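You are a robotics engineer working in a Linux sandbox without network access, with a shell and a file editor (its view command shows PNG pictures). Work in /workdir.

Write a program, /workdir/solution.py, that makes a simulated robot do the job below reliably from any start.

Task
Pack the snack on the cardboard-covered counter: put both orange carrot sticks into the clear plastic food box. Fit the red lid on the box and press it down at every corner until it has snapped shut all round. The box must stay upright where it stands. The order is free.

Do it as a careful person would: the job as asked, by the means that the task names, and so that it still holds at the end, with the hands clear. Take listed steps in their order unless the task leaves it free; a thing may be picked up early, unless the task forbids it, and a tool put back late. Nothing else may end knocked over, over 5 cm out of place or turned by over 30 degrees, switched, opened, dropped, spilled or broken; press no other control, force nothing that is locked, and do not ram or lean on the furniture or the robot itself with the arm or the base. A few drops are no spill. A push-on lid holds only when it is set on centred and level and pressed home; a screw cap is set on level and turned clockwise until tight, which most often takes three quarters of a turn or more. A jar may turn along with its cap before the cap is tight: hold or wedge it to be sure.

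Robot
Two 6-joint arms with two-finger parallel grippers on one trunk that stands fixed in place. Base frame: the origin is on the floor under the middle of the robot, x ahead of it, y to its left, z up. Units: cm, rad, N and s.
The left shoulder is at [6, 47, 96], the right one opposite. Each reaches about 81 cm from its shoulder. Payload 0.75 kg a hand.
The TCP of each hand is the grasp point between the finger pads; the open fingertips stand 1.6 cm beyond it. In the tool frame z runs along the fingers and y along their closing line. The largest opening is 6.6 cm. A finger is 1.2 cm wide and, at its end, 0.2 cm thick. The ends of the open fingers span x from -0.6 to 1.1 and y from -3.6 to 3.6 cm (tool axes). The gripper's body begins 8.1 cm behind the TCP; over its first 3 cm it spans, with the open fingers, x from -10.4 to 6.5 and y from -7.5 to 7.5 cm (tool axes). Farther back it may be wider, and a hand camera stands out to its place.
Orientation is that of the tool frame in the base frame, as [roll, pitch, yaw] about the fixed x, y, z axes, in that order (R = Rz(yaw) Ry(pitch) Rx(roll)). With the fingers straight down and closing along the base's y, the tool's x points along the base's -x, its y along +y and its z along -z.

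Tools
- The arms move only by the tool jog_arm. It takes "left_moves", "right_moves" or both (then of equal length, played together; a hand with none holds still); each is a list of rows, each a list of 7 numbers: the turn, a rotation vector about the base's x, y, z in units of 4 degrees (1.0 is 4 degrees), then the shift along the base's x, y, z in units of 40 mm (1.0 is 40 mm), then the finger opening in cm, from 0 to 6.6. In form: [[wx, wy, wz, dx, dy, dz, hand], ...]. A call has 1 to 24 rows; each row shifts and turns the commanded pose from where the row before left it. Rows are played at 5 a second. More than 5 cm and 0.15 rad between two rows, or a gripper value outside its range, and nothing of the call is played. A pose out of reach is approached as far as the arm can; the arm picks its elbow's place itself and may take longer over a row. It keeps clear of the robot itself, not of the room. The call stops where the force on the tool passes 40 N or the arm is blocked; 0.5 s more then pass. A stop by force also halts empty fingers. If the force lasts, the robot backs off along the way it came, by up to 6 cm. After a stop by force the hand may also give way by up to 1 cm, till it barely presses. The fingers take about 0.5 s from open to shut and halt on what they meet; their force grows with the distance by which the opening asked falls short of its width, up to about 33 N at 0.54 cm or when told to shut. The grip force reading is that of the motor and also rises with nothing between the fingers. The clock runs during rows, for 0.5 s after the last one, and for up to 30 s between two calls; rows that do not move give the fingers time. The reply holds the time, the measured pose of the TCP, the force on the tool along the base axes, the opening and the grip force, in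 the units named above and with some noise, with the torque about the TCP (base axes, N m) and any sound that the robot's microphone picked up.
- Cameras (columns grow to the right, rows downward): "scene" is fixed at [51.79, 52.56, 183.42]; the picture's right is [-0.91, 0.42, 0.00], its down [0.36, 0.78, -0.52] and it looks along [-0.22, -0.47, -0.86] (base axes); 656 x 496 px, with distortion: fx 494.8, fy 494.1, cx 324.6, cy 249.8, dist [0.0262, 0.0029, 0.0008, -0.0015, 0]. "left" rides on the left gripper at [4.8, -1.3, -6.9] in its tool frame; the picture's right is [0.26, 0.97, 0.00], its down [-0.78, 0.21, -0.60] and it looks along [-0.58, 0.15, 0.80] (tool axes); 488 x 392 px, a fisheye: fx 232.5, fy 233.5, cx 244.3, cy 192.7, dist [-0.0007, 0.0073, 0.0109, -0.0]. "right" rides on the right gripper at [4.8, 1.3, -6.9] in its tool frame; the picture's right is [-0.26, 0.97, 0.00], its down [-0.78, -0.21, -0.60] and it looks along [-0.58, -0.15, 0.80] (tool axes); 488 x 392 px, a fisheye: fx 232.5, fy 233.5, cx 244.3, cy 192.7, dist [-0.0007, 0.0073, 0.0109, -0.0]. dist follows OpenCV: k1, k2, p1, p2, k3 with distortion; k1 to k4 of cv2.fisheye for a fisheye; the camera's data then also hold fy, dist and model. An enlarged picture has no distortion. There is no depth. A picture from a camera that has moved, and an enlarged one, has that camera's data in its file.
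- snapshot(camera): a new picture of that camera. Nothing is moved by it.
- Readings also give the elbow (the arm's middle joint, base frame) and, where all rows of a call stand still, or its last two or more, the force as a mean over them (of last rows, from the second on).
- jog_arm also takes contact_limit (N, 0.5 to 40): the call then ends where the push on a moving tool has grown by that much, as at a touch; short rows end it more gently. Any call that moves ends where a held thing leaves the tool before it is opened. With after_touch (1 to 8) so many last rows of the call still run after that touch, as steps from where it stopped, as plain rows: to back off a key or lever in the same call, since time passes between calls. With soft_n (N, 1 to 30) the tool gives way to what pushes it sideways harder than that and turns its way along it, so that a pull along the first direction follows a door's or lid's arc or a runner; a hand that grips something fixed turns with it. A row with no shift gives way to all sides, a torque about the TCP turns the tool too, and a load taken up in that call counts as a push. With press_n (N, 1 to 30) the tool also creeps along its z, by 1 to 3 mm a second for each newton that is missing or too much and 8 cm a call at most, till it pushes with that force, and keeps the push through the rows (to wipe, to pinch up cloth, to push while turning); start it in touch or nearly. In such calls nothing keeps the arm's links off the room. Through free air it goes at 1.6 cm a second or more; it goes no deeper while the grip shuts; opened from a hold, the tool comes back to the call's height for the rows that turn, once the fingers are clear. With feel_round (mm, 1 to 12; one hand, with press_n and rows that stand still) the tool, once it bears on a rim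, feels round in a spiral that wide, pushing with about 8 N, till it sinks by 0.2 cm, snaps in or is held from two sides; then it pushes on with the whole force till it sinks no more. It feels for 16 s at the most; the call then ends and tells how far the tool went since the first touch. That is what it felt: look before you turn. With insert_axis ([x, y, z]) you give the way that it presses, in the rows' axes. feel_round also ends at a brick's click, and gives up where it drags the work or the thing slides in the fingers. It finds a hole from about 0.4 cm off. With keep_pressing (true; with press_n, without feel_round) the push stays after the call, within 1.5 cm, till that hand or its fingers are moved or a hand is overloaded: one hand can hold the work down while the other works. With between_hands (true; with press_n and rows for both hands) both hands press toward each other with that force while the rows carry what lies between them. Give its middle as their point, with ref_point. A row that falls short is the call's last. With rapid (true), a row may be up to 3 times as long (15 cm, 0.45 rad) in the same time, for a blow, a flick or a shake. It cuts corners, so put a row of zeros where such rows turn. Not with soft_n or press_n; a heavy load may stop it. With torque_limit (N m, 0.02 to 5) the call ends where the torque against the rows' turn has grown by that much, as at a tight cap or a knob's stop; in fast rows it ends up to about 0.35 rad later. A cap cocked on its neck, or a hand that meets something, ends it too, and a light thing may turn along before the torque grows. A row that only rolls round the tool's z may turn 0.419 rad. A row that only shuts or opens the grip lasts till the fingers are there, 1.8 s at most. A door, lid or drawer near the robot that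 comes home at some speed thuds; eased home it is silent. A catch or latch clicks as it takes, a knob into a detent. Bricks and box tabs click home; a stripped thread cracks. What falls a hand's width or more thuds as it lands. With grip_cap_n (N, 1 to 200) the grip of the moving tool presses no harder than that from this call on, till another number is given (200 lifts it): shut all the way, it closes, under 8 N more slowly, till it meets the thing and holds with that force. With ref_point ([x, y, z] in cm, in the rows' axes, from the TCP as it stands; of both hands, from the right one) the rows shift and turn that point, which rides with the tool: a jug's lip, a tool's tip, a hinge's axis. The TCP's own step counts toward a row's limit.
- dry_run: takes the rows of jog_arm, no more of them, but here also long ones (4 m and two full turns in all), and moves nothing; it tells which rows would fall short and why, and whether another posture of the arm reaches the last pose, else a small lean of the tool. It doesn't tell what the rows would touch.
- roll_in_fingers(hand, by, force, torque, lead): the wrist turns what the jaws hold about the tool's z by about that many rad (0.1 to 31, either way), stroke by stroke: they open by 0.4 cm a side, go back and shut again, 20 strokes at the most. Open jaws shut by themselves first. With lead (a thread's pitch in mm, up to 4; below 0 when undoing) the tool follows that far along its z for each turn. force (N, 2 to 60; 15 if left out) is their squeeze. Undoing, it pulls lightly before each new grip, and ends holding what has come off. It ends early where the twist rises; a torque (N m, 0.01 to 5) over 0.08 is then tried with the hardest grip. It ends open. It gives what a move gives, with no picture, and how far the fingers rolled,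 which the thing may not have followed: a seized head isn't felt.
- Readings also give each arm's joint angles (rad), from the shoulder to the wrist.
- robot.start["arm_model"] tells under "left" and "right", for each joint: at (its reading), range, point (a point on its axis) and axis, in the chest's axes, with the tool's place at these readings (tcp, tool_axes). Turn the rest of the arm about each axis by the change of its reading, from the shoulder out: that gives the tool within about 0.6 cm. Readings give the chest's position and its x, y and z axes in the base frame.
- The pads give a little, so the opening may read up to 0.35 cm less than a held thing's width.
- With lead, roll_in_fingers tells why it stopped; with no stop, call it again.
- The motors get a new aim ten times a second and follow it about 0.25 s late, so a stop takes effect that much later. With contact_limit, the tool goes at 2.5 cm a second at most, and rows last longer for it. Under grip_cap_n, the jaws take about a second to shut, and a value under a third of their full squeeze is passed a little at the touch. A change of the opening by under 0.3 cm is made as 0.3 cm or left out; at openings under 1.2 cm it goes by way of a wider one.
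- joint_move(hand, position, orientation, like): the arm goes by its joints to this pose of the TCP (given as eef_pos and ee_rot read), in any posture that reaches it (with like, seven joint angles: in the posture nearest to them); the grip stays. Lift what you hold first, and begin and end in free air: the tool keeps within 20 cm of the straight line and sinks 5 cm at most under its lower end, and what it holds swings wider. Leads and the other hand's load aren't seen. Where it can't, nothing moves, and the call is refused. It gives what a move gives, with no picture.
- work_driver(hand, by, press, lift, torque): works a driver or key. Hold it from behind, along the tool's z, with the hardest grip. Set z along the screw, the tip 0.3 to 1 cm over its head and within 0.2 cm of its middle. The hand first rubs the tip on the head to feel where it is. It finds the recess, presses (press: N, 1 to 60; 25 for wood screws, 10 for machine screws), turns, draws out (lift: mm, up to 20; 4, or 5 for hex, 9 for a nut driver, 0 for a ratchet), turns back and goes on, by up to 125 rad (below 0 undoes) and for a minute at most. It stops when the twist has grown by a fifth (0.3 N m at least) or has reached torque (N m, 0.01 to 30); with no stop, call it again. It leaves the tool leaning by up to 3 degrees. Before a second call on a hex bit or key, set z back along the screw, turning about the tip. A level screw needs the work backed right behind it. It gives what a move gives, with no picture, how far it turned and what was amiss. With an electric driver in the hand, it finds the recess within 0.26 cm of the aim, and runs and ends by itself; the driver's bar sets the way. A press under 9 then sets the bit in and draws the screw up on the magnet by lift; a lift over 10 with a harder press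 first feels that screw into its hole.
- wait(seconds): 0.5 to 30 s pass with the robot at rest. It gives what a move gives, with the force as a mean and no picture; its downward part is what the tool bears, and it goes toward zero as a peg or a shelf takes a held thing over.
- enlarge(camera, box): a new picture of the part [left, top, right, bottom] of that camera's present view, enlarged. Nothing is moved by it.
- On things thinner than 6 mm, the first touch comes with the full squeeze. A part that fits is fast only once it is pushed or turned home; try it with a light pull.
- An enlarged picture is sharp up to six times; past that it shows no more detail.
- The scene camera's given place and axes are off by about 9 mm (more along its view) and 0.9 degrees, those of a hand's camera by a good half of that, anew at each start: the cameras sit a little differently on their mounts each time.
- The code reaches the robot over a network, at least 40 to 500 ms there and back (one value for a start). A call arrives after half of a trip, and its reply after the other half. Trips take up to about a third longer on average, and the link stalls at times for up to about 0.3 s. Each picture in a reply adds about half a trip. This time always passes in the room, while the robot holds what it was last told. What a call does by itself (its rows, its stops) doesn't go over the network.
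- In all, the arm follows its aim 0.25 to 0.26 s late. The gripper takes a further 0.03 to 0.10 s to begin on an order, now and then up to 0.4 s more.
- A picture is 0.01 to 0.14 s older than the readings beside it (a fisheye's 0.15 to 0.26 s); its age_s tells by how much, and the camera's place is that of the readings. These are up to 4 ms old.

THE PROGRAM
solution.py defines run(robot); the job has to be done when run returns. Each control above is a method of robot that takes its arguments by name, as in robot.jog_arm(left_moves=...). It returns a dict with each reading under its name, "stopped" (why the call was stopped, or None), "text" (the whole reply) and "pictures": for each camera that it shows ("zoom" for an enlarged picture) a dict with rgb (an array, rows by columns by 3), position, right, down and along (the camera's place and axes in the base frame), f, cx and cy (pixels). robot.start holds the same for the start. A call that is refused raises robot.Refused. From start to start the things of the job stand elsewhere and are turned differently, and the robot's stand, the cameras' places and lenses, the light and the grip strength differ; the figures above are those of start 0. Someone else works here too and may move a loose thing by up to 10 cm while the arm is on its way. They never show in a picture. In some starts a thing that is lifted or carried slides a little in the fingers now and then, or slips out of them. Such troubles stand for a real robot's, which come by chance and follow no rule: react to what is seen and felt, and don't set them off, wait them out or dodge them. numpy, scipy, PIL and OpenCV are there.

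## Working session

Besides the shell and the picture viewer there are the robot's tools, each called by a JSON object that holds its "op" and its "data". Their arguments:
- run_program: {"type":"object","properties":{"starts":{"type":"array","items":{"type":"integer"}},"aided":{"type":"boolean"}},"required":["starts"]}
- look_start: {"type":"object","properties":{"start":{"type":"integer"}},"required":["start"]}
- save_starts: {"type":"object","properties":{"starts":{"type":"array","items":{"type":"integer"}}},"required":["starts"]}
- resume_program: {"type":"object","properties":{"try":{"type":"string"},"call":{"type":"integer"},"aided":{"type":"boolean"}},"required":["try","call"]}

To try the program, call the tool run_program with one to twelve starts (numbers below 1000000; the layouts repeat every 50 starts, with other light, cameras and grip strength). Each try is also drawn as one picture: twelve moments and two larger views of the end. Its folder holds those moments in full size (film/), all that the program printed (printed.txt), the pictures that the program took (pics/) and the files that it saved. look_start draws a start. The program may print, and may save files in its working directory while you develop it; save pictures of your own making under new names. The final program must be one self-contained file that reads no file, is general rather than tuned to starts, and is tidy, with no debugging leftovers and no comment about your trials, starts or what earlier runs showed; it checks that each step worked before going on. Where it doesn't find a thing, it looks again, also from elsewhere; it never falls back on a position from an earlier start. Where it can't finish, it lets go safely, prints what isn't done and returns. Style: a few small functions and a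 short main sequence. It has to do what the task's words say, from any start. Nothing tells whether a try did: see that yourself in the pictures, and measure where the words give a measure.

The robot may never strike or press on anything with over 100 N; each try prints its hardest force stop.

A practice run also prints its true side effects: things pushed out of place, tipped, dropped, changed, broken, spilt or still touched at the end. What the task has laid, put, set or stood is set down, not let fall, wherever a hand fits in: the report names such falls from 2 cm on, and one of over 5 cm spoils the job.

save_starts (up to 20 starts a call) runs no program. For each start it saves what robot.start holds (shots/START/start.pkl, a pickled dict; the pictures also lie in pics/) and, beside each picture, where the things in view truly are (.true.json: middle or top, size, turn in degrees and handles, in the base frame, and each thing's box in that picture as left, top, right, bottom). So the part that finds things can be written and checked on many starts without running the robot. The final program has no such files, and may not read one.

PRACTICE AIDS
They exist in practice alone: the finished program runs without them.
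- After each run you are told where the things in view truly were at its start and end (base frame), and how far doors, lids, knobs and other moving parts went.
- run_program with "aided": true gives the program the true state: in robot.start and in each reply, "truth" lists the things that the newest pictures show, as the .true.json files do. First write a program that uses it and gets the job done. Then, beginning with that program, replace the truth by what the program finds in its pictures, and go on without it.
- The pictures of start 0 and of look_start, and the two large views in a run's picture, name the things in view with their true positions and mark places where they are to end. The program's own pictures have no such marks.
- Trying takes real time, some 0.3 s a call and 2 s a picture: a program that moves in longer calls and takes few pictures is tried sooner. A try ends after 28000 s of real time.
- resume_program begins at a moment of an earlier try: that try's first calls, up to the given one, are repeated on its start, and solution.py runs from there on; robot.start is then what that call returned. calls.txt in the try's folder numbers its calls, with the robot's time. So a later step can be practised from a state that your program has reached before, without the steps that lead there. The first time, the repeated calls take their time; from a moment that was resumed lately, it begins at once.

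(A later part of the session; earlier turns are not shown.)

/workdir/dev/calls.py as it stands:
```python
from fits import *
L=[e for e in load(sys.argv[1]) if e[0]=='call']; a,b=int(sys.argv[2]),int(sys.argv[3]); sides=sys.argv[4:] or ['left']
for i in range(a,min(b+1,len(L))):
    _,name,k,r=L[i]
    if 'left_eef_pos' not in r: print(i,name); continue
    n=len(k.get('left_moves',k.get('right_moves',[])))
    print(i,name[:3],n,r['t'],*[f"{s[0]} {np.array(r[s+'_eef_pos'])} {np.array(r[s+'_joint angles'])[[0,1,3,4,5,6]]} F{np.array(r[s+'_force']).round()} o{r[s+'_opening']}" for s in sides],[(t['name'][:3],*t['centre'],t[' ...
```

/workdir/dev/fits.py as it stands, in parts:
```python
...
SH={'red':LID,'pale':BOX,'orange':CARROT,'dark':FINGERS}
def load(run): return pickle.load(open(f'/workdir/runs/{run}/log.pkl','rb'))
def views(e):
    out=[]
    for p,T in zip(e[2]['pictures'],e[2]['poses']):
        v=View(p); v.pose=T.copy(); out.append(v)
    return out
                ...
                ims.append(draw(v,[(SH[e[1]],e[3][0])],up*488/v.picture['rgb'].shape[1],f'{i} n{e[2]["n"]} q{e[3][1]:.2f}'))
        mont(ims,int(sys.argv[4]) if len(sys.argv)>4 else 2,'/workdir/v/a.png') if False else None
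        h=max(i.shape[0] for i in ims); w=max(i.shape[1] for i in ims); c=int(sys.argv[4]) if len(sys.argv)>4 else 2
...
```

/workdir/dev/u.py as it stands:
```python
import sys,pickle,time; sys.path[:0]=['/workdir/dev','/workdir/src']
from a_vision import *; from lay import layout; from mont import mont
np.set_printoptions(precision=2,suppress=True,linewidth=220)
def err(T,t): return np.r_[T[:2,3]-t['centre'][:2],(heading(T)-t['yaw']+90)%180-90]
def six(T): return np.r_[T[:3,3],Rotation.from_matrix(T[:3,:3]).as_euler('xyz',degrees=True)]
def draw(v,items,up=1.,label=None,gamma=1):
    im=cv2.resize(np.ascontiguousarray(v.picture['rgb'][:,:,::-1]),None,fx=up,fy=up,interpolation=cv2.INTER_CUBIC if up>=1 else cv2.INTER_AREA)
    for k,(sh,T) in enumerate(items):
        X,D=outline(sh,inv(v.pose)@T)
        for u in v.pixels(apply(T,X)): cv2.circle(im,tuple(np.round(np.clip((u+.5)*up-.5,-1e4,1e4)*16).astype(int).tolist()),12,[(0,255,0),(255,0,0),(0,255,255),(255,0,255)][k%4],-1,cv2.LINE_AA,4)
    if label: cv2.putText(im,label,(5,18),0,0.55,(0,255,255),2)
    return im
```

{"op": "run_program", "data": {"starts": [10,2,20,4], "aided": true}}

```text
start 10: the program ran to its end; ended at 544 s after 314 calls; force stops 0; side effects: none; picture: runs/017_start10/film.png
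truly, at the start (base frame, cm): carrot stick middle [50.4, 14.7, 92.0], turned -33.0 degrees; food box middle [40.8, -3.8, 94.5], turned -88.0 degrees; carrot stick middle [32.7, 19.2, 92.0], turned -138.0 degrees; lid middle [36.0, -27.0, 93.3], turned -90.0 degrees; battery pack middle [56.9, 1.0, 94.1], turned -90.0 degrees; outer right hinge screw middle [59.7, 13.6, 94.6], slid to 0.0 (shut 0.0, open 1.2); inner right hinge screw middle [59.7, 18.4, 94.6], slid to 0.0 (shut 0.0, open 1.2); right door hinge middle [61.8, 16.0, 93.8], slid to -0.0 (shut 0.0, open 0.8)
truly, at the end (base frame, cm): carrot stick middle [37.7, -3.6, 92.5], turned -97.0 degrees; food box middle [39.7, -3.5, 94.5], turned -92.0 degrees; carrot stick middle [39.7, -3.1, 92.4], turned -92.0 degrees; countertop sample middle [43.0, -68.5, 94.5], turned -90.0 degrees; countertop sample middle [42.9, -68.6, 92.5], turned -93.0 degrees
truly, parts that move: outer right hinge screw slides from 0 (shut) to 12 (open) mm: 0 at the start, 0 to 0 on the way, 0 at the end; inner right hinge screw slides from 0 (shut) to 12 (open) mm: 0 at the start, 0 to 0 on the way, 0 at the end; right door hinge slides from 0 (shut) to 8 (open) mm: -0 at the start, -0 to -0 on the way, -0 at the end; cordless driver trigger slides from 0 (shut) to 8 (open) mm: -0 at the start, -0 to -0 on the way, -0 at the end; driver bit turns from 0 (shut) to 360 (open) degrees: -0 at the start, -0 to -0 on the way, -0 at the end; left door hinge slides from 0 (shut) to 8 (open) mm: -0 at the start, -0 to -0 on the way, -0 at the end; inner left hinge screw slides from 0 (shut) to 12 (open) mm: 0 at the start, 0 to 0 on the way, 0 at the end; outer left hinge screw slides from 0 (shut) to 12 (open) mm: 0 at the start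, 0 to 0 on the way, 0 at the end
! sticks seen 0.00 0 35.8
! sticks seen 0.90 1 132.8
! sticks seen 1.24 2 228.7
! the lid does not sit level on the box 164 305.6
! the lid did not sit right 191 349.2
! end 314 543.6

start 2: the program ran to its end; ended at 491 s after 297 calls; force stops 8, the hardest at 47 N; side effects: food box was pushed out of place; food box is still touched; picture: runs/017_start2/film.png
truly, at the start (base frame, cm): carrot stick middle [47.3, 23.0, 92.0], turned -162.0 degrees; food box middle [47.1, -8.4, 94.5], turned 79.0 degrees; carrot stick middle [32.9, 23.6, 92.0], turned 142.0 degrees; lid middle [36.0, -27.0, 93.3], turned -90.0 degrees; battery pack middle [56.9, 1.0, 94.1], turned -90.0 degrees; outer right hinge screw middle [59.7, 13.6, 94.6], slid to 0.0 (shut 0.0, open 1.2); inner right hinge screw middle [59.7, 18.4, 94.6], slid to 0.0 (shut 0.0, open 1.2); right door hinge middle [61.8, 16.0, 93.8], slid to -0.0 (shut 0.0, open 0.8)
truly, at the end (base frame, cm): carrot stick middle [37.8, -23.3, 92.8], turned -82.0 degrees; food box middle [35.4, -23.6, 94.7], turned 98.0 degrees; carrot stick middle [36.5, -25.3, 92.7], turned 94.0 degrees; lid middle [45.2, -27.3, 92.3], turned -95.0 degrees; quartz offcut middle [67.0, -35.0, 92.5], turned -93.0 degrees; battery pack middle [56.9, 1.0, 94.1], turned -90.0 degrees; cordless driver trigger middle [68.1, -1.8, 94.1], slid to -0.0 (shut 0.0, open 0.8); countertop sample middle [43.0, -68.5, 94.5], turned -90.0 degrees; driver bit middle [72.5, -9.1, 94.1], turned to -0.0 degrees (shut 0.0, open 360.0); countertop sample middle [43.0, -68.6, 92.5], turned -92.0 degrees
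truly, parts that move: outer right hinge screw slides from 0 (shut) to 12 (open) mm: 0 at the start, 0 to 0 on the way, 0 at the end; inner right hinge screw slides from 0 (shut) to 12 (open) mm: 0 at the start, 0 to 0 on the way, 0 at the end; right door hinge slides from 0 (shut) to 8 (open) mm: -0 at the start, -0 to -0 on the way, -0 at the end; cordless driver trigger slides from 0 (shut) to 8 (open) mm: -0 at the start, -0 to -0 on the way, -0 at the end; driver bit turns from 0 (shut) to 360 (open) degrees: -0 at the start, -0 to -0 on the way, -0 at the end; inner left hinge screw slides from 0 (shut) to 12 (open) mm: 0 at the start, 0 to 0 on the way, 0 at the end; left door hinge slides from 0 (shut) to 8 (open) mm: -0 at the start, -0 to -0 on the way, -0 at the end; outer left hinge screw slides from 0 (shut) to 12 (open) mm: 0 at the start, 0 to 0 on the way, 0 at the end
! sticks seen 0.00 0 33.0
! sticks seen 0.91 1 121.5
! the carrot stick is not held properly 81 160.3
! sticks seen 0.94 1 185.0
! sticks seen 2.12 2 273.2
! the right arm was stopped: stopped in row 2 (right hand): the force on the tool passed its limit at 44 N (the readings are from after the stop); the commanded pose is now the measured one 202 347.9
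! the right arm was stopped: stopped in row 2 (right hand): the force on the tool passed its limit at 40 N (the readings are from after the stop); the commanded pose is now the measured one 274 439.5
! the right arm was stopped: stopped in row 4 (right hand): the force on the tool passed its limit at 40 N (the readings are from after the stop); the commanded pose is now the measured one
! the right arm was stopped: stopped in row 4 (right hand): the force on the tool passed its limit at 40 N (the readings are from after the stop); the commanded pose is now the measured one
! the left camera does not find the box 289 468.8
! the right arm was stopped: stopped in row 22 (right hand): the force on the tool passed its limit at 45 N (the readings are from after the stop); the commanded pose is now the measured one
! the right arm was stopped: stopped in row 4 (right hand): the force on the tool passed its limit at 47 N (the readings are from after the stop); the commanded pose is now the measured one
! Not done: the carrot sticks are in the box, but the lid is not shut.
! the right arm was stopped: stopped in row 5 (right hand): the force on the tool passed its limit at 47 N (the readings are from after the stop); the commanded pose is now the measured one
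! the right arm was stopped: stopped in row 5 (right hand): the force on the tool passed its limit at 47 N (the readings are from after the stop); the commanded pose is now the measured one
! end 297 491.3

start 20: the program ran to its end; ended at 363 s after 210 calls; force stops 2, the hardest at 40 N; side effects: none; picture: runs/017_start20/film.png
truly, at the start (base frame, cm): carrot stick middle [46.9, 25.9, 92.0], turned -146.0 degrees; food box middle [45.3, 4.3, 94.5], turned -123.0 degrees; carrot stick middle [37.6, 23.6, 92.0], turned -72.0 degrees; lid middle [36.0, -22.0, 93.3], turned -90.0 degrees; battery pack middle [56.9, 6.0, 94.1], turned -90.0 degrees; outer right hinge screw middle [59.7, 18.6, 94.6], slid to 0.0 (shut 0.0, open 1.2); inner right hinge screw middle [59.7, 23.4, 94.6], slid to 0.0 (shut 0.0, open 1.2); right door hinge middle [61.8, 21.0, 93.8], slid to -0.0 (shut 0.0, open 0.8)
truly, at the end (base frame, cm): carrot stick middle [44.6, 2.7, 92.4], turned -120.0 degrees; food box middle [46.1, 2.4, 94.5], turned -119.0 degrees; carrot stick middle [43.7, 3.7, 92.5], turned -120.0 degrees; countertop sample middle [43.0, -63.5, 94.5], turned -90.0 degrees; countertop sample middle [43.0, -63.6, 92.5], turned -92.0 degrees; countertop sample middle [43.1, -76.1, 94.5], turned -90.0 degrees; countertop sample middle [43.1, -76.2, 92.5], turned -87.0 degrees
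truly, parts that move: outer right hinge screw slides from 0 (shut) to 12 (open) mm: 0 at the start, 0 to 0 on the way, 0 at the end; inner right hinge screw slides from 0 (shut) to 12 (open) mm: 0 at the start, 0 to 0 on the way, 0 at the end; right door hinge slides from 0 (shut) to 8 (open) mm: -0 at the start, -0 to -0 on the way, -0 at the end; cordless driver trigger slides from 0 (shut) to 8 (open) mm: -0 at the start, -0 to -0 on the way, -0 at the end; driver bit turns from 0 (shut) to 360 (open) degrees: -0 at the start, -0 to -0 on the way, -0 at the end; driver direction switch turns from 0 (shut) to 50 (open) degrees: 0 at the start, 0 to 0 on the way, 0 at the end; left door hinge slides from 0 (shut) to 8 (open) mm: -0 at the start, -0 to -0 on the way, -0 at the end; outer left hinge screw slides from 0 (shut) to 12 (open) mm: 0 at the start, 0 to 0 on the way, 0 at the end
! sticks seen 0.00 0 32.6
! sticks seen 1.04 1 105.5
! sticks seen 1.46 2 175.5
! the lid is not seen above the box 175 272.9
! the left arm was stopped: stopped in row 5 (left hand): the force on the tool passed its limit at 40 N (the readings are from after the stop); the commanded pose is now the measured one 190 309.6
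! the left arm was stopped: stopped in row 5 (left hand): the force on the tool passed its limit at 40 N (the readings are from after the stop); the commanded pose is now the measured one 206 349.6
! Not done: the carrot sticks are in the box, but the lid is not shut.
! end 210 363.2

start 4: the program ran to its end; ended at 497 s after 254 calls; force stops 0; side effects: food box tipped; food box was pushed out of place; picture: runs/017_start4/film.png
truly, at the start (base frame, cm): carrot stick middle [53.6, 32.0, 92.0], turned 76.0 degrees; food box middle [41.0, 0.3, 94.5], turned 151.0 degrees; carrot stick middle [34.8, 20.3, 92.0], turned -178.0 degrees; countertop sample middle [43.0, -63.5, 94.5], turned -90.0 degrees; countertop sample middle [43.0, -63.6, 92.5], turned -92.0 degrees; lid middle [36.0, -22.0, 93.3], turned -90.0 degrees; outer right hinge screw middle [59.7, 18.6, 94.6], slid to 0.0 (shut 0.0, open 1.2); inner right hinge screw middle [59.7, 23.4, 94.6], slid to 0.0 (shut 0.0, open 1.2); battery pack middle [56.9, 6.0, 94.1], turned -90.0 degrees; countertop sample middle [43.1, -76.1, 94.5], turned -90.0 degrees; right door hinge middle [61.8, 21.0, 93.8], slid to -0.0 (shut 0.0, open 0.8); countertop sample middle [43.1, -76.2, 92.5], turned -87.0 degrees; quartz offcut middle [67.0, -54.0, 92.5], turned -87.0 degrees
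truly, at the end (base frame, cm): carrot stick middle [40.0, 0.9, 92.5], turned 146.0 degrees; food box middle [39.2, -0.2, 95.7], turned 146.0 degrees; carrot stick middle [40.1, 1.2, 93.6], turned 146.0 degrees; countertop sample middle [43.0, -63.5, 94.5], turned -90.0 degrees; countertop sample middle [43.0, -63.6, 92.5], turned -92.0 degrees; countertop sample middle [43.1, -76.1, 94.5], turned -90.0 degrees; countertop sample middle [43.1, -76.2, 92.5], turned -87.0 degrees
truly, parts that move: outer right hinge screw slides from 0 (shut) to 12 (open) mm: 0 at the start, 0 to 0 on the way, 0 at the end; inner right hinge screw slides from 0 (shut) to 12 (open) mm: 0 at the start, 0 to 0 on the way, 0 at the end; right door hinge slides from 0 (shut) to 8 (open) mm: -0 at the start, -0 to -0 on the way, -0 at the end; cordless driver trigger slides from 0 (shut) to 8 (open) mm: -0 at the start, -0 to -0 on the way, -0 at the end; driver bit turns from 0 (shut) to 360 (open) degrees: -0 at the start, -0 to -0 on the way, -0 at the end; inner left hinge screw slides from 0 (shut) to 12 (open) mm: 0 at the start, 0 to 0 on the way, 0 at the end; outer left hinge screw slides from 0 (shut) to 12 (open) mm: 0 at the start, 0 to 0 on the way, 0 at the end; left door hinge slides from 0 (shut) to 8 (open) mm: -0 at the start, -0 to -0 on the way, -0 at the end
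! sticks seen 0.00 0 36.3
! sticks seen 1.07 1 119.6
! sticks seen 1.47 2 207.7
! the lid is not seen above the box 186 344.6
! the lid is not held properly 220 415.1
! the lid is not held properly 251 481.9
! Not done: the carrot sticks are in the box, but the lid is not shut.
! end 254 496.6
```

```bash
cd /workdir/runs; cat > ../dev/o.sh <<'E'
# o.sh RUN from-pattern : compact view of a log
grep -v "sight \|stick plan" /workdir/runs/$1/out.txt | sed 's/  */ /g; s/\[ /[/g; s/ \]/]/g; s/, /,/g; s/carrot stick/car/; s/(the readings.*//' | cut -c1-${2:-170}
E
for s in 10 2; do echo == $s; sh ../dev/o.sh 017_start$s | grep "held car\|close box\|laid\|opened\|gripped 1.[01]\|not held"; done; sh ../dev/o.sh 017_start10 | sed -n '/find lid/,$p'
```

```text
== 10
 gripped 1.09 [(50.4,14.7,92.0,-33.0,0),(32.6,19.3,92.1,-138.0,1)]
 held car [0.06 -0.03 0.08 0.15 -2.54 0.97] 0.65 1.09 [(50.4,14.7,92.0,-33.0,0),(32.7,19.3,95.8,-137.0,0)]
 held car [0.03 0.05 0.12 0.45 1.87 -1.02] 0.72 1.09 [(50.4,14.7,92.0,-33.0,0),(38.4,3.3,109.1,-93.0,8)]
 close box [41.02 -3.37 98.08 8.25 1.19 91.57] 0.59 [(40.8,-3.8,94.5,-88.0,0)]
 laid 1.09 [(50.4,14.7,92.0,-33.0,0),(41.0,-3.3,92.5,-90.0,1)] [(40.8,-3.8,94.5,-88.0,0)]
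 opened [(50.4,14.7,92.0,-33.0,0),(41.1,-3.1,92.4,-90.0,0)] [(41.0,-3.7,94.5,-88.0,0)]
 gripped 1.09 [(50.5,14.7,92.1,-33.0,0),(41.1,-3.1,92.4,-90.0,0)]
 held car [-0.23 -0.08 -0.09 -4.93 -2.65 1.01] 0.94 1.09 [(50.5,14.5,95.6,-33.0,2),(41.1,-3.1,92.4,-90.0,0)]
 held car [-0.49 -0.05 -0.37 -5.03 4.04 -1.93] 0.69 1.09 [(39.5,2.4,108.9,-87.0,3),(41.1,-3.1,92.4,-90.0,0)]
 close box [40.97 -3.18 97.81 2.86 0.11 91.79] 0.79 [(41.0,-3.7,94.5,-88.0,0)]
 laid 1.09 [(40.8,-3.6,93.6,-86.0,2),(41.2,-3.3,92.4,-90.0,1)] [(41.0,-3.7,94.5,-88.0,0)]
 opened [(40.8,-3.6,93.5,-85.0,0),(41.2,-3.3,92.4,-90.0,0)] [(41.0,-3.7,94.5,-88.0,0)]
== 2
 gripped 1.1 [(47.3,23.0,92.1,-162.0,2),(32.9,23.6,92.0,142.0,0)]
 held car [0.04 -0. -0.28 -2.16 3.17 0.34] 0.90 1.1 [(47.4,22.8,96.0,-162.0,2),(32.9,23.6,92.0,142.0,0)]
 held car [0.01 0.11 -0.04 -1.99 -0.15 0.09] 0.90 1.09 [(42.4,-3.3,110.2,-102.0,34),(32.9,23.6,92.0,142.0,0)]
 close box [46.53 -9.07 97.43 1.36 -3.59 78.12] 0.56 [(47.1,-8.4,94.5,79.0,0)]
 laid 1.08 [(49.1,-7.6,93.4,-103.0,27),(32.9,23.6,92.0,142.0,0)] [(47.0,-7.7,94.5,80.0,0)]
 opened [(48.9,-7.6,92.4,-101.0,0),(32.9,23.6,92.0,142.0,0)] [(46.7,-7.5,94.5,82.0,0)]
 gripped 1.08 [(48.9,-7.6,92.4,-101.0,0),(32.8,23.4,92.1,143.0,2)]
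 held car [0.28 0.08 -0.18 1.28 2.25 -0.32] 0.12 1.08 [(48.9,-7.6,92.4,-101.0,0),(32.8,23.2,95.9,143.0,2)]
! the car is not held properly 81 160.3
 gripped 1.08 [(48.9,-7.6,92.4,-101.0,0),(32.5,23.4,92.1,143.0,1)]
 held car [1.01 0.17 0.58 -0.52 1.41 -0.82] 0.59 1.08 [(48.9,-7.6,92.4,-101.0,0),(32.7,23.2,96.1,143.0,1)]
 held car [-0.2 -0.12 -0.3 1.92 -3.74 1.32] 0.82 1.08 [(48.9,-7.6,92.4,-101.0,0),(42.0,-1.6,105.1,82.0,40)]
 close box [46.58 -7.81 97.95 10.92 2.32 80.15] 0.45 [(46.7,-7.5,94.5,82.0,0)]
 laid 1.1 [(49.3,-7.7,92.4,-99.0,1),(47.6,-9.8,93.9,79.0,31)] [(46.9,-7.7,94.5,83.0,0)]
 opened [(49.3,-7.6,92.9,-98.0,3),(47.3,-9.4,92.9,82.0,3)] [(46.8,-7.5,94.9,83.0,3)]
find lid [36.34 -29.18 94.64 0. 0. 89.96] right 113 232.5
 found [35.89 -27.33 94.36 0.25 -0.75 89.36] [(36.0,-27.0,93.3,-90.0,0)] skew [-0.06 -1.33 -0.45]
 lid plan 0 0 180 [180,180]
 close lid [36.48 -27.94 94.42 0.56 -0.05 -91.51] 0.79 [(36.0,-27.0,93.3,-90.0,0)]
 close lid [36.45 -27.86 94.43 0.49 0.11 -91.39] 0.75 [(36.0,-27.0,93.3,-90.0,0)]
 close lid [36.41 -27.86 94.43 0.41 0.08 -91.42] 0.73 [(36.0,-27.0,93.3,-90.0,0)]
 gripped 1.94 [(36.1,-27.0,93.4,-90.0,1)]
 held lid [0.11 0.14 0.3 3.3 0.44 1.37] 0.67 1.94 [(36.3,-27.0,97.4,-90.0,3)]
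 see [-0.09 -0.24 4.94 3.22 -1.19 0.05] 0.91 true [-0.21 -0.19 4.8] -1 tilt 4 142
 box [-0.11 -0.5 -0. 0.01 0.02 -6.26] 0.42
 see [0.09 0.12 4.66 0.46 0.07 -0.49] 0.89 true [-0.1 0.1 4.5] -1 tilt 1 147
 box [0.02 -0.27 0. -0. 0.03 -3.66] 0.50
 see [-0.09 -0.1 3.31 0.12 0.14 0.14] 0.89 true [-0.2 -0.09 3.2] -1 tilt 0 152
 box [0.01 0.37 -0. 0. -0.04 4.75] 0.42
 see [0.02 -0.1 2.12 -0.01 -0.21 -0.06] 0.90 true [-0.1 -0.1 2.] -1 tilt 1 156
 box [0.85 0.12 0. 0.01 -0.02 0.19] 0.43
 see [-0.02 -0.72 1.79 13.41 0.39 -1.35] 0.89 true [0. -0.3 1.7] 0 tilt 14 161
 see [0.14 -1.43 1.38 11.43 0.3 -0.9] 0.97 true [-0.03 -1.7 1.3] -1 tilt 12 164
! the lid does not sit level on the box 164 305.6
find lid [39.04 -5.92 97.76 0. 0. 89.54] right 168 314.9
 found [39.65 -4.32 98.9 -11.21 0.78 89.48] [(39.7,-3.7,98.0,-90.0,12)] skew [-0.06 -1.33 -0.45]
 lid plan 0 0 180 [180,180]
 close lid [40.23 -4.48 99.09 12.45 -0.11 -91.93] 0.75 [(39.7,-3.7,98.0,-90.0,12)]
 close lid [40.14 -4.45 99.12 12.8 0.06 -91.57] 0.74 [(39.7,-3.7,98.0,-90.0,12)]
 close lid [40. -4.56 99.14 12.29 0.03 -91.49] 0.70 [(39.7,-3.7,98.0,-90.0,12)]
 gripped 1.94 [(39.9,-3.7,98.1,-90.0,10)]
 held lid [-0.54 0.25 -0.33 -5.3 -4.87 -6.04] 0.47 1.94 [(39.9,-3.6,101.8,-90.0,9)]
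! the lid did not sit right 191 349.2
find lid [35.79 -29.21 94.57 0. 0. 96.02] right 199 368.3
 found [35.38 -27.36 94.34 -0.51 -0.96 95.8] [(35.5,-27.0,93.3,-84.0,0)] skew [-0.06 -1.33 -0.45]
 lid plan 0 0 180 [180,180]
 close lid [36.14 -27.85 94.41 0.73 -0.3 -85.46] 0.79 [(35.5,-27.0,93.3,-84.0,0)]
 close lid [36.04 -27.8 94.42 0.73 0.02 -85.07] 0.73 [(35.5,-27.0,93.3,-84.0,0)]
 close lid [36.07 -27.73 94.42 0.75 -0.08 -85.1] 0.76 [(35.5,-27.0,93.3,-84.0,0)]
 gripped 1.94 [(35.6,-27.0,93.4,-84.0,1)]
 held lid [0.33 0.08 0.11 -0.75 0.54 1.31] 0.69 1.94 [(35.8,-26.9,97.5,-84.0,1)]
 see [-0.33 -0.54 4.88 -0.51 -0.54 1.18] 0.91 true [-0.41 -0.69 4.8] 0 tilt 1 231
 box [0.12 0.83 0. 0.01 0.01 9.21] 0.47
 see [-0.01 0.06 4.5 -0.01 -0.16 0.11] 0.88 true [-0.1 -0.1 4.4] -1 tilt 1 235
 box [-0.01 -0.18 0. -0. 0.03 -2.89] 0.55
 see [-0. -0.01 2.93 -0.34 -0.36 0.02] 0.90 true [-0.1 -0.1 2.8] -1 tilt 1 240
 box [0.06 0.46 -0. 0.01 0. 4.96] 0.38
 see [0.01 0.08 2.31 -0.32 -0.57 -0.34] 0.90 true [-0.1 0. 2.2] -1 tilt 1 245
 box [-0.01 0.32 -0. 0.02 -0.02 3.] 0.40
 see [-0.21 -0.02 1.58 6.13 -2.58 0.04] 0.91 true [-0.1 -0.2 1.4] 0 tilt 7 250
 see [0.14 -1.75 0.95 -0.23 0.17 -0.79] 0.99 true [0. -0.1 0.9] 0 tilt 0 253
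 close lid [39.61 -4.13 98.47 -0.44 -0.6 -91.09] 0.64 [(39.5,-3.7,97.6,-91.0,0)]
 >> 267 470.9 ['heard: snap']
 pressed 0 0 [-0.27 0.22 -0.59 -179.79 16.65 -37.46] [8.5,9.2,19.0] [(39.6,-3.6,97.4,-91.0,0)] [(39.6,-3.6,94.5,-91.0,0)]
 close lid [39.63 -4.11 98.34 -0.56 -0.4 -91.15] 0.78 [(39.5,-3.7,97.4,-91.0,0)]
 pressed 5.6 2.2 [5.53 2.36 -0.53 -179.92 19.15 -42.83] [8.7,8.2,15.8] [(39.6,-3.7,97.4,-91.0,0)] [(39.6,-3.7,94.5,-91.0,0)]
 close lid [39.66 -4.16 98.37 0.18 -0.75 -91.54] 0.60 [(39.6,-3.7,97.4,-91.0,0)]
 pressed -5.6 -2.2 [-5.87 -2.19 -0.39 -179.97 19.32 -31.9] [8.2,14.4,18.4] [(39.6,-3.5,97.5,-91.0,1)] [(39.6,-3.6,94.6,-91.0,0)]
 close lid [39.71 -4.05 98.29 -0.01 -0.27 -91.67] 0.67 [(39.6,-3.6,97.4,-91.0,0)]
 pressed 5.6 -2.2 [5.28 -1.96 -0.49 179.42 17.13 -38.52] [4.2,4.3,17.9] [(39.7,-3.4,97.4,-91.0,0)] [(39.7,-3.4,94.5,-91.0,0)]
 close lid [39.71 -4.11 98.41 -0.06 -0.25 -91.86] 0.42 [(39.6,-3.6,97.4,-92.0,0)]
 pressed -5.6 2.2 [-5.68 2.36 -0.56 -179.93 27.8 -35.1] [10.9,14.9,15.8] [(39.7,-3.6,97.5,-92.0,0)] [(39.7,-3.6,94.6,-92.0,0)]
! end 314 543.6
```

```bash
cd /workdir/dev; sed -i "s/(t\['name'\]\[:3\],\*t\['centre'\],t\['yaw'\],t\['tilt'\])/' '.join(map(str,(t['name'][:1],*t['centre'],int(t['yaw']),t['tilt'])))/" calls.py; python3 calls.py 017_start10 152 164 right | cut -c1-200;  python3 calls.py 017_start10 244 253 right | cut -c1-200
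```

```text
152 enlarge
153 jog 3 293.2 r [35.9  -4.   99.59] [ 1.22  0.38  1.45 -0.81  1.13 -0.07] F[-1. -1.  5.] o1.9 ['f 41.0 -3.7 94.5 -88 0', 'l 40.8 -3.6 98.7 -89 0'] 
154 jog 2 294.4 r [35.97 -4.02 99.43] [ 1.22  0.39  1.44 -0.81  1.14 -0.08] F[ -6. -17.  -3.] o1.9 ['f 41.0 -3.7 94.5 -88 0', 'l 40.8 -3.7 98.5 -89 1'] 
155 jog 2 295.7 r [36.01 -3.94 99.58] [ 1.22  0.39  1.44 -0.81  1.14 -0.08] F[-2. -3. -7.] o1.9 ['f 41.0 -3.7 94.5 -88 0', 'l 40.9 -3.6 98.7 -89 1'] 
156 enlarge
157 jog 3 297.6 r [36.23 -3.81 98.95] [ 1.21  0.4   1.46 -0.83  1.11 -0.06] F[-0.  2. 10.] o1.9 ['f 41.1 -3.7 94.6 -90 1', 'l 41.1 -3.6 98.1 -91 4'] 
158 jog 2 298.9 r [36.26 -3.81 98.86] [ 1.22  0.4   1.46 -0.84  1.11 -0.05] F[ 5. 12. 16.] o1.9 ['f 41.2 -3.7 94.5 -90 0', 'l 41.1 -3.6 98.0 -91 5'] 
159 jog 2 300.2 r [36.05 -3.83 98.84] [ 1.22  0.39  1.47 -0.83  1.1  -0.05] F[ 4.  9. 16.] o1.9 ['f 41.1 -3.7 94.7 -91 2', 'l 40.9 -3.6 98.1 -91 5'] 
160 jog 2 301.4 r [35.67 -3.87 98.53] [ 1.22  0.39  1.47 -0.81  1.11 -0.04] F[ -7. -12.  12.] o1.53 ['f 40.8 -3.6 94.7 -90 3', 'l 40.5 -3.6 98.4 -90 14'] 
161 enlarge
162 jog 3 303.4 r [35.61 -3.87 97.8 ] [ 1.22  0.41  1.46 -0.8   1.11 -0.04] F[-4. -4. 11.] o3.74 ['f 41.4 -3.6 94.5 -90 0', 'l 41.2 -3.6 98.1 -90 9'] 
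163 jog 7 305.6 r [ 31.95  -4.1  100.38] [ 1.29  0.35  1.45 -0.75  1.23 -0.05] F[ 1.  2. -9.] o3.64 ['f 41.4 -3.7 94.5 -89 0', 'l 39.7 -3.7 98.0 -90 12'] 
164 enlarge
244 jog 2 435.5 r [36.61 -3.58 99.54] [ 1.25  0.42  1.46 -0.99  1.15  0.07] F[ -6. -16.  -2.] o1.94 ['f 41.4 -3.7 94.5 -89 0', 'l 41.3 -3.6 98.9 -90 1'] 
245 enlarge
246 jog 4 437.7 r [36.79 -3.48 98.89] [ 1.25  0.42  1.5  -1.03  1.11  0.11] F[1. 4. 8.] o1.94 ['f 41.7 -3.5 94.5 -90 0', 'l 41.5 -3.4 98.4 -90 2'] 
247 jog 2 438.9 r [36.63 -3.47 98.35] [ 1.25  0.43  1.5  -1.03  1.11  0.12] F[ 3.  3. 11.] o1.97 ['f 41.6 -3.5 94.5 -90 0', 'l 41.4 -3.4 98.2 -90 7'] 
248 jog 2 440.1 r [36.62 -3.48 98.33] [ 1.25  0.43  1.5  -1.03  1.11  0.12] F[ 4.  8. 12.] o1.97 ['f 41.6 -3.6 94.5 -90 0', 'l 41.4 -3.4 98.1 -90 7'] 
249 jog 2 441.2 r [36.61 -3.5  98.32] [ 1.25  0.43  1.51 -1.03  1.11  0.12] F[ 5. 16. 15.] o1.97 ['f 41.6 -3.6 94.5 -90 0', 'l 41.4 -3.4 98.1 -90 7'] 
250 enlarge
251 jog 3 443.4 r [36.29 -3.81 97.45] [ 1.25  0.43  1.52 -1.    1.11  0.14] F[0. 2. 8.] o3.71 ['f 41.6 -3.7 94.6 -89 1', 'l 41.5 -3.7 97.6 -89 2'] 
252 jog 7 445.5 r [32.05 -3.65 99.41] [ 1.34  0.38  1.52 -0.96  1.21  0.13] F[ 1.  0. -8.] o3.57 ['f 39.6 -3.7 94.5 -91 0', 'l 39.5 -3.7 97.6 -91 0'] 
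253 enlarge
```

```bash
cd /workdir/dev; for s in 2 20 4; do echo == $s; sh o.sh 017_start$s 130 | sed -n '/find lid/,$p' | grep -v "close lid\|^ box\|>>" | head -32; done
```

```text
== 2
find lid [37.37 -27.35 94.58 0. 0. 88.74] right 144 276.6
 found [35.67 -26.95 94.16 0. -2.08 86.4] [(36.0,-27.0,93.3,-90.0,0)] skew [0.84 2.16 -6.2]
 lid plan 0 0 180 [180,180]
 gripped 1.94 [(36.0,-27.0,93.4,-90.0,0)]
 held lid [-0.16 0.16 0.15 -0.58 0.09 -0.02] 0.68 1.93 [(36.3,-27.0,97.3,-90.0,1)]
 see [0.52 0.25 4.29 0.61 -0.32 -0.58] 0.89 true [-0.57 -0.36 4.] -1 tilt 1 174
 see [-0.19 0.12 4.46 0.06 -0.2 0.08] 0.88 true [0.12 -0.19 4.3] 0 tilt 0 179
 see [0.15 -0.11 2.91 -0.35 -0.26 -0.29] 0.89 true [-0.11 0.09 2.7] -1 tilt 1 184
 see [0.02 -0.01 3.06 -0.3 -0.46 0.05] 0.90 true [0.1 0.01 2.9] 0 tilt 1 189
 see [0.17 0.03 2.26 -0.73 -0.95 -1.61] 0.88 true [-0.1 -0.01 2.1] -1 tilt 1 194
 see [0.01 -0.03 2.26 -0.45 0.27 -0.3] 0.89 true [0.08 0.21 2.1] -1 tilt 1 199
! the right arm was stopped: stopped in row 2 (right hand): the force on the tool passed its limit at 44 N 
find lid [37.1 -27.61 94.39 0. 0. 87.79] right 211 366.1
 found [35.55 -27.17 94.14 0.03 -1.82 84.91] [(35.9,-27.2,93.3,-92.0,0)] skew [0.84 2.16 -6.2]
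 lid plan 0 0 180 [180,180]
 gripped 1.95 [(36.0,-27.2,93.4,-91.0,1)]
 held lid [-0.02 0.09 0.03 -2.47 -0.05 -0.49] 0.68 1.93 [(36.0,-26.9,97.3,-91.0,3)]
 see [1. 0.07 3.89 0.52 -0.79 0.15] 0.88 true [-0.99 -0.1 3.6] -1 tilt 1 241
 see [-0.16 0.1 4.18 -0.22 -0.53 0.27] 0.88 true [0.21 -0.08 4.] 0 tilt 1 246
 see [0.14 -0.13 2.9 -0.29 -0.01 0.14] 0.88 true [-0.11 0.09 2.7] 0 tilt 0 251
 see [-0.22 0.06 3.65 0.04 0.73 0.21] 0.91 true [0.31 -0.07 3.5] 0 tilt 1 256
 see [-0.05 -0.03 3.23 -0.17 0.39 0.15] 0.88 true [0.1 0.01 3.] 0 tilt 0 261
 see [0.08 0.08 2.41 -0.1 0.17 -0.14] 0.87 true [-0.11 0.09 2.2] -1 tilt 0 266
 see [0.06 -0.03 2.37 -0.06 0.13 -0.17] 0.88 true [-0.01 0.1 2.1] -1 tilt 0 271
! the right arm was stopped: stopped in row 2 (right hand): the force on the tool passed its limit at 40 N 
! the right arm was stopped: stopped in row 4 (right hand): the force on the tool passed its limit at 40 N 
! the right arm was stopped: stopped in row 4 (right hand): the force on the tool passed its limit at 40 N 
find lid [46.54 -27.71 93.82 0. 0. 87.19] right 283 456.9
 found [44.71 -27.78 93.34 3.5 -4.63 80.72] [(45.2,-27.3,92.3,-95.0,180)] skew [0.84 2.16 -6.2]
 lid plan 0 0 180 [180,180]
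! the left camera does not find the box 289 468.8
! the right arm was stopped: stopped in row 22 (right hand): the force on the tool passed its limit at 45 N 
== 20
find lid [37.13 -20.56 95.99 0. 0. 88.41] right 102 178.9
 found [35.3 -21.48 94.04 1.12 -1.78 89.06] [(36.0,-22.0,93.3,-90.0,0)] skew [0.91 3.14 -3.06]
 lid plan 28 2 180 [180,180]
 gripped 1.92 [(36.2,-22.0,93.4,-90.0,1)]
 held lid [0.02 0.1 0.07 -1.83 0.19 -0.06] 0.68 1.92 [(36.1,-22.5,96.9,-91.0,3)]
 see [-0.18 -0.15 4.73 1. 1.41 -0.16] 0.91 true [-0.22 -0.02 4.2] -1 tilt 2 132
 see [0.04 0.05 4.58 -0.33 0.08 -0.39] 0.91 true [0.03 0.14 4.3] 0 tilt 0 137
 see [-0.05 -0.07 3.57 -0.15 0.47 0.11] 0.89 true [-0.03 -0.14 3.3] 0 tilt 0 142
 see [-0. -0.04 3.35 -0.1 -0.01 -0.2] 0.91 true [0.05 -0.08 3.1] 0 tilt 1 147
 see [0.06 -0.05 2.5 0.14 0.16 -0.01] 0.92 true [0.09 0.05 2.2] -1 tilt 1 152
 see [-0.12 -0.07 2.47 0.33 0.25 0.39] 0.92 true [0.05 -0.08 2.2] 1 tilt 1 157
 see [0.16 -0.01 2.42 0.06 0.01 -0.37] 0.93 true [0.11 -0.17 2.1] 0 tilt 1 162
 see [0.05 -0.11 2.31 0.2 0.12 -0.] 0.92 true [0.07 -0.31 2.] -1 tilt 1 167
 see [0.15 0.11 1.65 8.29 0.55 -1.61] 0.91 true [-0.03 -0.14 1.4] -1 tilt 9 172
 see [1.16 0.24 1.79 10.04 3.92 -5.] 0.14 true [-0.41 -6.06 -1.] -2 tilt 49 175
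! the lid is not seen above the box 175 272.9
find lid [43.9 6.91 99.04 0. 0. 59.65] left 180 284.9
 found [41.15 4.81 96.16 -12.95 0.15 57.93] [(41.0,5.7,95.7,-121.0,49)] skew [0.2 1.4 -1.65]
 lid plan -28 -3.5 0 [180,180]
! the left arm was stopped: stopped in row 5 (left hand): the force on the tool passed its limit at 40 N 
find lid [43.87 6.88 98.97 0. 0. 59.65] left 195 324.0
 found [41.13 4.79 96.18 -12.27 0.02 57.86] [(41.0,5.7,95.7,-121.0,49)] skew [0.2 1.4 -1.65]
 lid plan -28 -3.5 0 [180,180]
! the left arm was stopped: stopped in row 5 (left hand): the force on the tool passed its limit at 40 N 
! Not done: the cars are in the box,but the lid is not shut.
! end 210 363.2
== 4
find lid [35.92 -21.02 96.75 0. 0. 88.29] right 104 212.0
 found [35.71 -22.01 94.26 2.05 -1.88 90.95] [(36.0,-22.0,93.3,-90.0,0)] skew [3.22 -1.25 -1.73]
 lid plan 0 0 180 [180,180]
 gripped 1.92 [(36.2,-22.0,93.4,-90.0,2)]
 held lid [-0.09 0.17 0.04 -2.1 0.55 0.46] 0.69 1.92 [(36.3,-21.7,97.4,-90.0,2)]
 see [-0.01 -0.32 5.96 -1.2 1.91 0.08] 0.84 true [-0.03 0.45 5.7] 0 tilt 2 139
 see [0.03 -0.17 4.18 -0.35 -0.44 0.24] 0.82 true [-0.1 0.17 4.] 0 tilt 0 144
 see [0.07 -0.03 3.09 0.02 -0.41 0.21] 0.86 true [-0.14 0.04 2.9] 0 tilt 0 148
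 see [0.08 -0.04 2.41 0.54 3.26 0.69] 0.87 true [-0.27 0.08 2.2] -1 tilt 4 153
 see [-0.47 0.1 2.35 -0.2 3.24 2.98] 0.88 true [-0.22 0. 2.2] -1 tilt 4 158
 see [-0.68 0.02 2.34 0.15 0.22 3.52] 0.86 true [-0.09 0.18 2.2] -1 tilt 1 163
 see [-0.44 0.03 2.28 0.17 0.66 1.78] 0.88 true [-0.01 0.22 2.1] 0 tilt 1 168
 see [-0.08 -0.09 2.21 0.41 0.03 1.18] 0.89 true [-0.02 0.45 2.] 0 tilt 1 173
 see [0.04 0. 2.23 0.81 0.12 0.25] 0.89 true [0.02 0.36 2.] 0 tilt 1 178
 see [0.2 0.06 0.9 1.1 -0.22 -0.94] 0.92 true [0.03 0.14 0.7] 0 tilt 1 183
 see [0.67 -0. 1.79 0.42 1.48 1.03] 0.06 true [0.01 3.74 -0.3] -1 tilt 85 186
! the lid is not seen above the box 186 344.6
find lid [37.57 -2.68 99.93 0. 0. 127.7] right 192 362.5
 found [37.36 -1.84 95.8 31.63 0.58 146.43] [(36.7,-3.7,96.4,-35.0,90)] skew [3.22 -1.25 -1.73]
 lid plan 0 0 180 [180,180]
 gripped 0.0 [(36.7,-3.7,96.4,-35.0,90)]
 held lid [0.82 2.87 1.75 33.08 -6.83 -3.98] 0.13 0.0 [(36.7,-3.7,96.4,-35.0,90)]
! the lid is not held properly 220 415.1
find lid [37.5 -2.77 99.92 0. 0. 127.38] right 224 430.2
 found [37.32 -1.86 95.82 33.99 -0.5 146.89] [(36.7,-3.7,96.4,-35.0,90)] skew [3.22 -1.25 -1.73]
 lid plan 0 0 180 [180,180]
 gripped 0.0 [(36.5,-4.1,96.4,-35.0,96)]
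 held lid [-1.01 2.61 -1.68 -12.73 -9.12 -34.51] 0.42 0.0 [(36.9,-3.6,96.4,-34.0,90)]
! the lid is not held properly 251 481.9
! Not done: the cars are in the box,but the lid is not shut.
! end 254 496.6
```

```bash
cd /workdir/dev; python3 calls.py 017_start4 178 186 right | cut -c1-200;  python3 calls.py 017_start20 167 175 right | cut -c1-200; python3 calls.py 017_start2 199 203 right | cut -c1-200; cat > zz.py <<'E'
from fits import *
ims=[]
for a in sys.argv[2:]:
    run,ns=a.split(':'); L=[e for e in load(run) if e[0]=='call']
    for n in ns.split(','):
        p=list(L[int(n)][3]['pictures'].values())[0]; im=np.ascontiguousarray(p['rgb'][:,:,::-1]); im=cv2.resize(im,(440,int(440*im.shape[0]/im.shape[1])),interpolation=cv2.INTER_AREA)
        cv2.putText(im,run[-7:]+' '+n,(5,18),0,.55,(0,255,255),2); ims.append(im)
c=int(sys.argv[1]); h=max(i.shape[0] for i in ims); M=np.zeros((h*((len(ims)+c-1)//c),440*c,3),np.uint8)
for k,i in enumerate(ims): M[k//c*h:k//c*h+i.shape[0],k%c*440:k%c*440+440]=i
cv2.imwrite('/workdir/v/a.png',M)
E
python3 zz.py 3 017_start10:245,250,253 017_start4:153,183,186
```

```text
178 enlarge
179 jog 3 335.4 r [39.8  -2.75 98.49] [ 0.97  0.24  1.8  -0.79  0.21 -0.85] F[-8. -5. 20.] o1.92 ['f 41.5 2.8 95.0 149 7', 'l 41.3 2.4 98.7 -31 2'] 
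180 jog 2 336.8 r [39.83 -2.79 98.45] [ 0.98  0.24  1.81 -0.88  0.23 -0.76] F[-6. -7. 26.] o1.92 ['f 41.5 2.8 95.0 149 8', 'l 41.3 2.3 98.7 -31 3'] 
181 jog 2 338.1 r [39.75 -2.8  97.28] [ 0.98  0.26  1.81 -0.83  0.22 -0.83] F[-14. -13.  24.] o1.94 ['f 41.3 2.4 94.6 149 1', 'l 41.2 2.3 97.5 -31 2'] 
182 jog 2 339.3 r [39.77 -2.78 97.29] [ 0.98  0.26  1.81 -0.85  0.23 -0.81] F[-10. -12.  26.] o1.94 ['f 41.3 2.4 94.6 149 1', 'l 41.2 2.3 97.4 -31 1'] 
183 enlarge
184 jog 3 342.3 r [39.73 -2.77 96.51] [ 0.98  0.27  1.81 -0.83  0.23 -0.84] F[-4. -4. 24.] o3.96 ['f 41.5 2.8 94.5 148 0', 'l 41.5 2.8 97.4 -32 0'] 
185 jog 7 344.6 r [36.27 -6.39 96.1 ] [ 1.01  0.15  1.97 -0.81  0.28 -0.84] F[ 9. 14. -5.] o3.58 ['f 39.1 -0.2 95.7 146 78', 'l 37.0 -3.3 96.4 -35 85'] 
186 enlarge
167 enlarge
168 jog 4 266.2 r [39.47  5.73 98.3 ] [ 1.28  0.77  1.   -1.12  1.2   0.26] F[-1. 15. 22.] o1.92 ['f 45.6 4.0 94.5 -122 0', 'l 45.6 4.2 98.1 -123 6'] 
169 jog 2 267.3 r [39.26  5.53 98.42] [ 1.27  0.75  1.01 -1.09  1.19  0.27] F[ 7. 15. 12.] o1.96 ['f 45.4 3.8 94.6 -122 0', 'l 45.4 4.0 98.0 -124 5'] 
170 jog 2 268.3 r [39.2   5.55 97.97] [ 1.28  0.76  1.01 -1.11  1.2   0.3 ] F[ 1. -4. 18.] o1.96 ['f 45.4 3.9 94.5 -123 0', 'l 45.3 4.0 98.1 -124 9'] 
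171 jog 2 269.3 r [39.19  5.57 97.97] [ 1.28  0.76  1.   -1.1   1.2   0.29] F[ -2. -11.  18.] o1.96 ['f 45.4 3.9 94.5 -123 0', 'l 45.3 4.0 98.1 -124 9'] 
172 enlarge
173 jog 3 270.9 r [38.86  5.69 97.25] [ 1.28  0.77  1.   -1.09  1.2   0.28] F[ -4. -16.  14.] o3.77 ['f 45.6 3.8 94.5 -122 0', 'l 45.4 3.9 98.1 -123 10'] 
174 jog 7 272.9 r [34.23  5.7  96.68] [ 1.36  0.74  1.05 -1.04  1.27  0.3 ] F[ 5. 20. -4.] o3.55 ['f 46.1 2.4 94.5 -119 0', 'l 41.0 5.7 95.7 -121 49'] 
175 enlarge
199 enlarge
200 jog 4 345.7 r [41.57 -5.78 99.79] [ 1.15  0.41  1.51 -1.1   1.04  0.13] F[ 0.  6. 26.] o1.93 ['f 47.0 -7.1 94.5 84 0', 'l 46.9 -7.1 98.9 -96 1'] 
201 jog 2 346.7 r [41.52 -5.72 99.76] [ 1.15  0.41  1.52 -1.1   1.04  0.13] F[ 3. 12. 35.] o1.91 ['f 47.0 -7.1 94.6 84 1', 'l 46.8 -7.0 98.9 -96 1'] 
202 jog 2 347.9 r [41.48 -5.71 99.85] [ 1.15  0.41  1.52 -1.11  1.04  0.13] F[1. 0. 2.] o1.93 ['f 47.0 -7.0 94.6 84 1', 'l 46.8 -6.9 98.9 -96 2'] stopped in row 2 (right hand): the force on the tool p
203 jog 14 351.4 r [41.46 -5.72 99.8 ] [ 1.15  0.41  1.52 -1.11  1.04  0.13] F[-1. -1.  0.] o1.93 ['f 47.0 -7.0 94.5 84 0', 'l 46.8 -6.9 98.9 -96 1'] 
```

View /workdir/v/a.png

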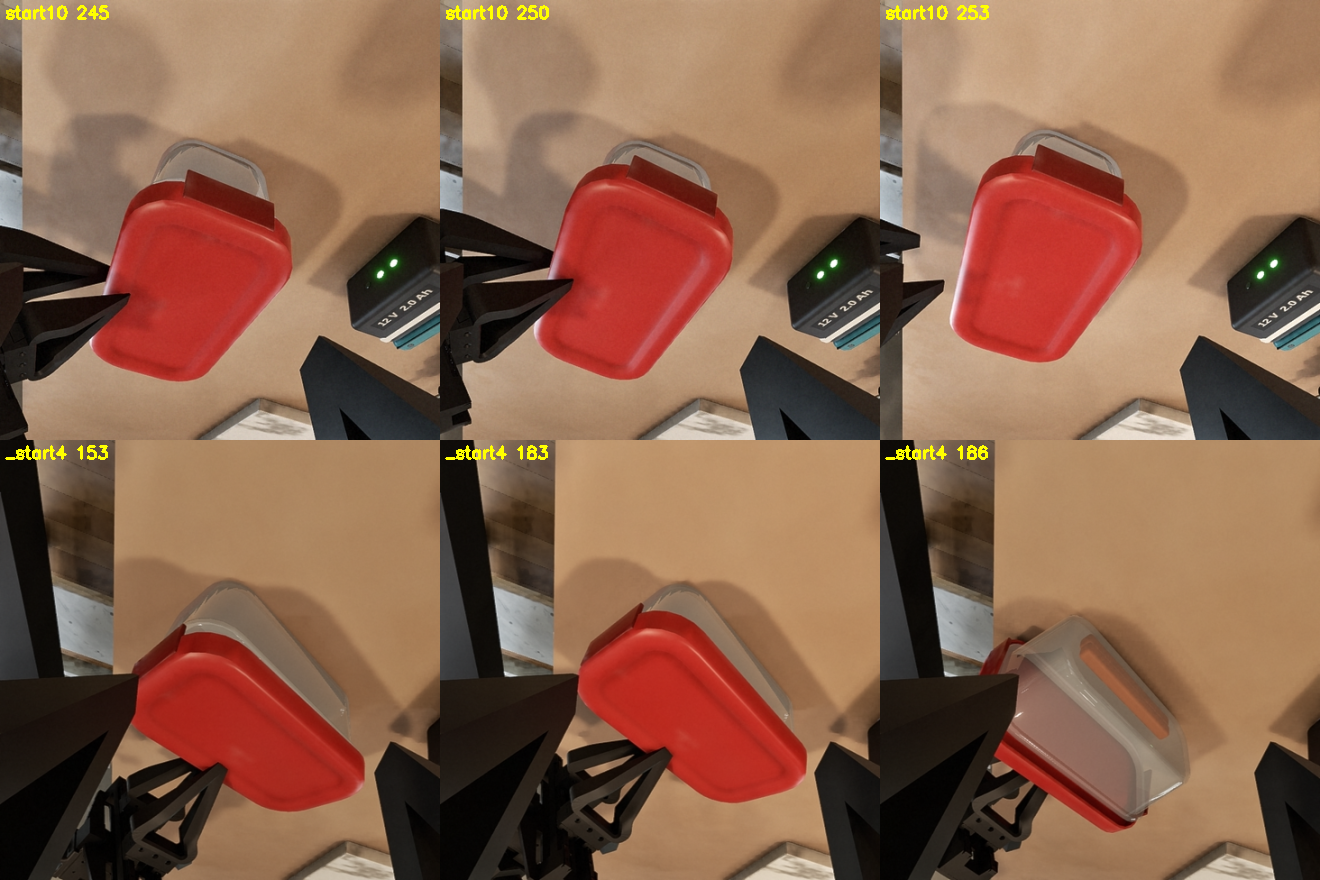

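```bash
cd /workdir/dev; python3 calls.py 017_start2 272 281 right | cut -c1-190; for s in 10 2 20 4; do python3 fits.py 017_start$s | awk '($2=="pale" && $NF==1.5)||($2=="orange" && $NF==2){printf "%s:%s:%s ",$1,$2,$(NF-1)}END{print ""}'; done; cat > ff.py <<'E'
from fits import *
ims=[]
for a in sys.argv[2:]:
    run,ns=a.split(':'); F=[e for e in load(run) if e[0]=='fit']
    for n in ns.split(','):
        e=F[int(n)]; v=views(e)[0]; ims.append(draw(v,[(SH[e[1]],e[3][0])],440/v.picture['rgb'].shape[1],f'{run[-7:]} {n} n{e[2]["n"]} q{e[3][1]:.2f}'))
c=int(sys.argv[1]); h=max(i.shape[0] for i in ims); M=np.zeros((h*((len(ims)+c-1)//c),440*c,3),np.uint8)
for k,i in enumerate(ims): M[k//c*h:k//c*h+i.shape[0],k%c*440:k%c*440+i.shape[1]]=i
cv2.imwrite('/workdir/v/a.png',M)
E
```

```text
272 jog 4 437.0 r [41.9  -5.53 99.8 ] [ 1.15  0.45  1.46 -1.1   1.1   0.11] F[-2.  2. 24.] o1.93 ['f 47.2 -6.9 94.5 84 0', 'l 47.2 -7.0 98.9 -97 1'] 
273 jog 2 438.0 r [41.97 -5.47 99.68] [ 1.15  0.45  1.47 -1.11  1.09  0.11] F[-2.  9. 33.] o1.91 ['f 47.3 -6.8 94.5 84 0', 'l 47.2 -6.9 98.9 -96 2'] 
274 jog 2 439.5 r [42.04 -5.46 99.75] [ 1.15  0.45  1.47 -1.12  1.09  0.1 ] F[-0. -2. -0.] o1.93 ['f 47.4 -6.7 94.5 85 0', 'l 47.3 -6.8 98.9 -95 2'] stopped in row 2 (right hand): the force 
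275 jog 14 443.0 r [42.05 -5.46 99.79] [ 1.15  0.45  1.47 -1.12  1.09  0.1 ] F[-0. -2.  1.] o1.93 ['f 47.4 -6.7 94.6 85 1', 'l 47.3 -6.8 99.0 -95 2'] 
276 jog 3 444.2 r [ 41.96  -5.37 102.68] [ 1.15  0.42  1.4  -1.06  1.14  0.  ] F[  0.  -3. -10.] o1.93 ['f 46.9 -6.6 97.0 84 6', 'l 47.2 -6.7 101.7 -96 0'] 
277 jog 9 446.6 r [ 31.59 -25.98  99.66] [ 1.16 -0.32  2.45 -1.27  0.91  0.31] F[-9. -4. 36.] o1.91 ['f 36.9 -26.8 94.5 91 0', 'l 36.8 -26.9 98.9 -89 2'] 
278 jog 9 447.9 r [ 31.67 -25.91  99.69] [ 1.16 -0.31  2.46 -1.29  0.91  0.31] F[-1. -0.  1.] o1.93 ['f 37.0 -26.7 94.5 92 0', 'l 36.9 -26.7 98.9 -88 2'] stopped in row 4 (right hand): the f
279 jog 3 449.1 r [ 31.6  -26.14 103.27] [ 1.15 -0.39  2.38 -1.16  0.95  0.13] F[  1.   1. -10.] o1.93 ['f 36.5 -26.6 97.5 91 7', 'l 36.8 -26.9 102.3 -89 2'] 
280 jog 4 450.8 r [ 31.52 -25.43  99.7 ] [ 1.18 -0.29  2.44 -1.28  0.94  0.32] F[ 1. -2. -1.] o1.93 ['f 36.9 -26.3 94.6 91 0', 'l 36.8 -26.4 99.0 -89 2'] stopped in row 4 (right hand): the f
281 jog 3 452.0 r [ 31.31 -25.57 103.26] [ 1.18 -0.36  2.36 -1.15  0.99  0.16] F[  2.  -0. -12.] o1.93 ['f 36.1 -26.2 97.4 90 8', 'l 36.5 -26.4 102.3 -90 1'] 
46:orange:0.65 57:orange:0.72 58:pale:0.59 89:orange:0.94 100:orange:0.69 101:pale:0.79 
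41:orange:0.90 52:orange:0.90 53:pale:0.56 83:orange:0.12 114:orange:0.59 125:orange:0.82 126:pale:0.45 
32:orange:0.89 43:orange:0.88 44:pale:0.56 65:orange:0.78 76:orange:0.55 77:pale:0.62 
32:orange:0.79 43:orange:0.91 44:pale:0.61 64:orange:0.78 75:orange:0.89 76:pale:0.46 
```

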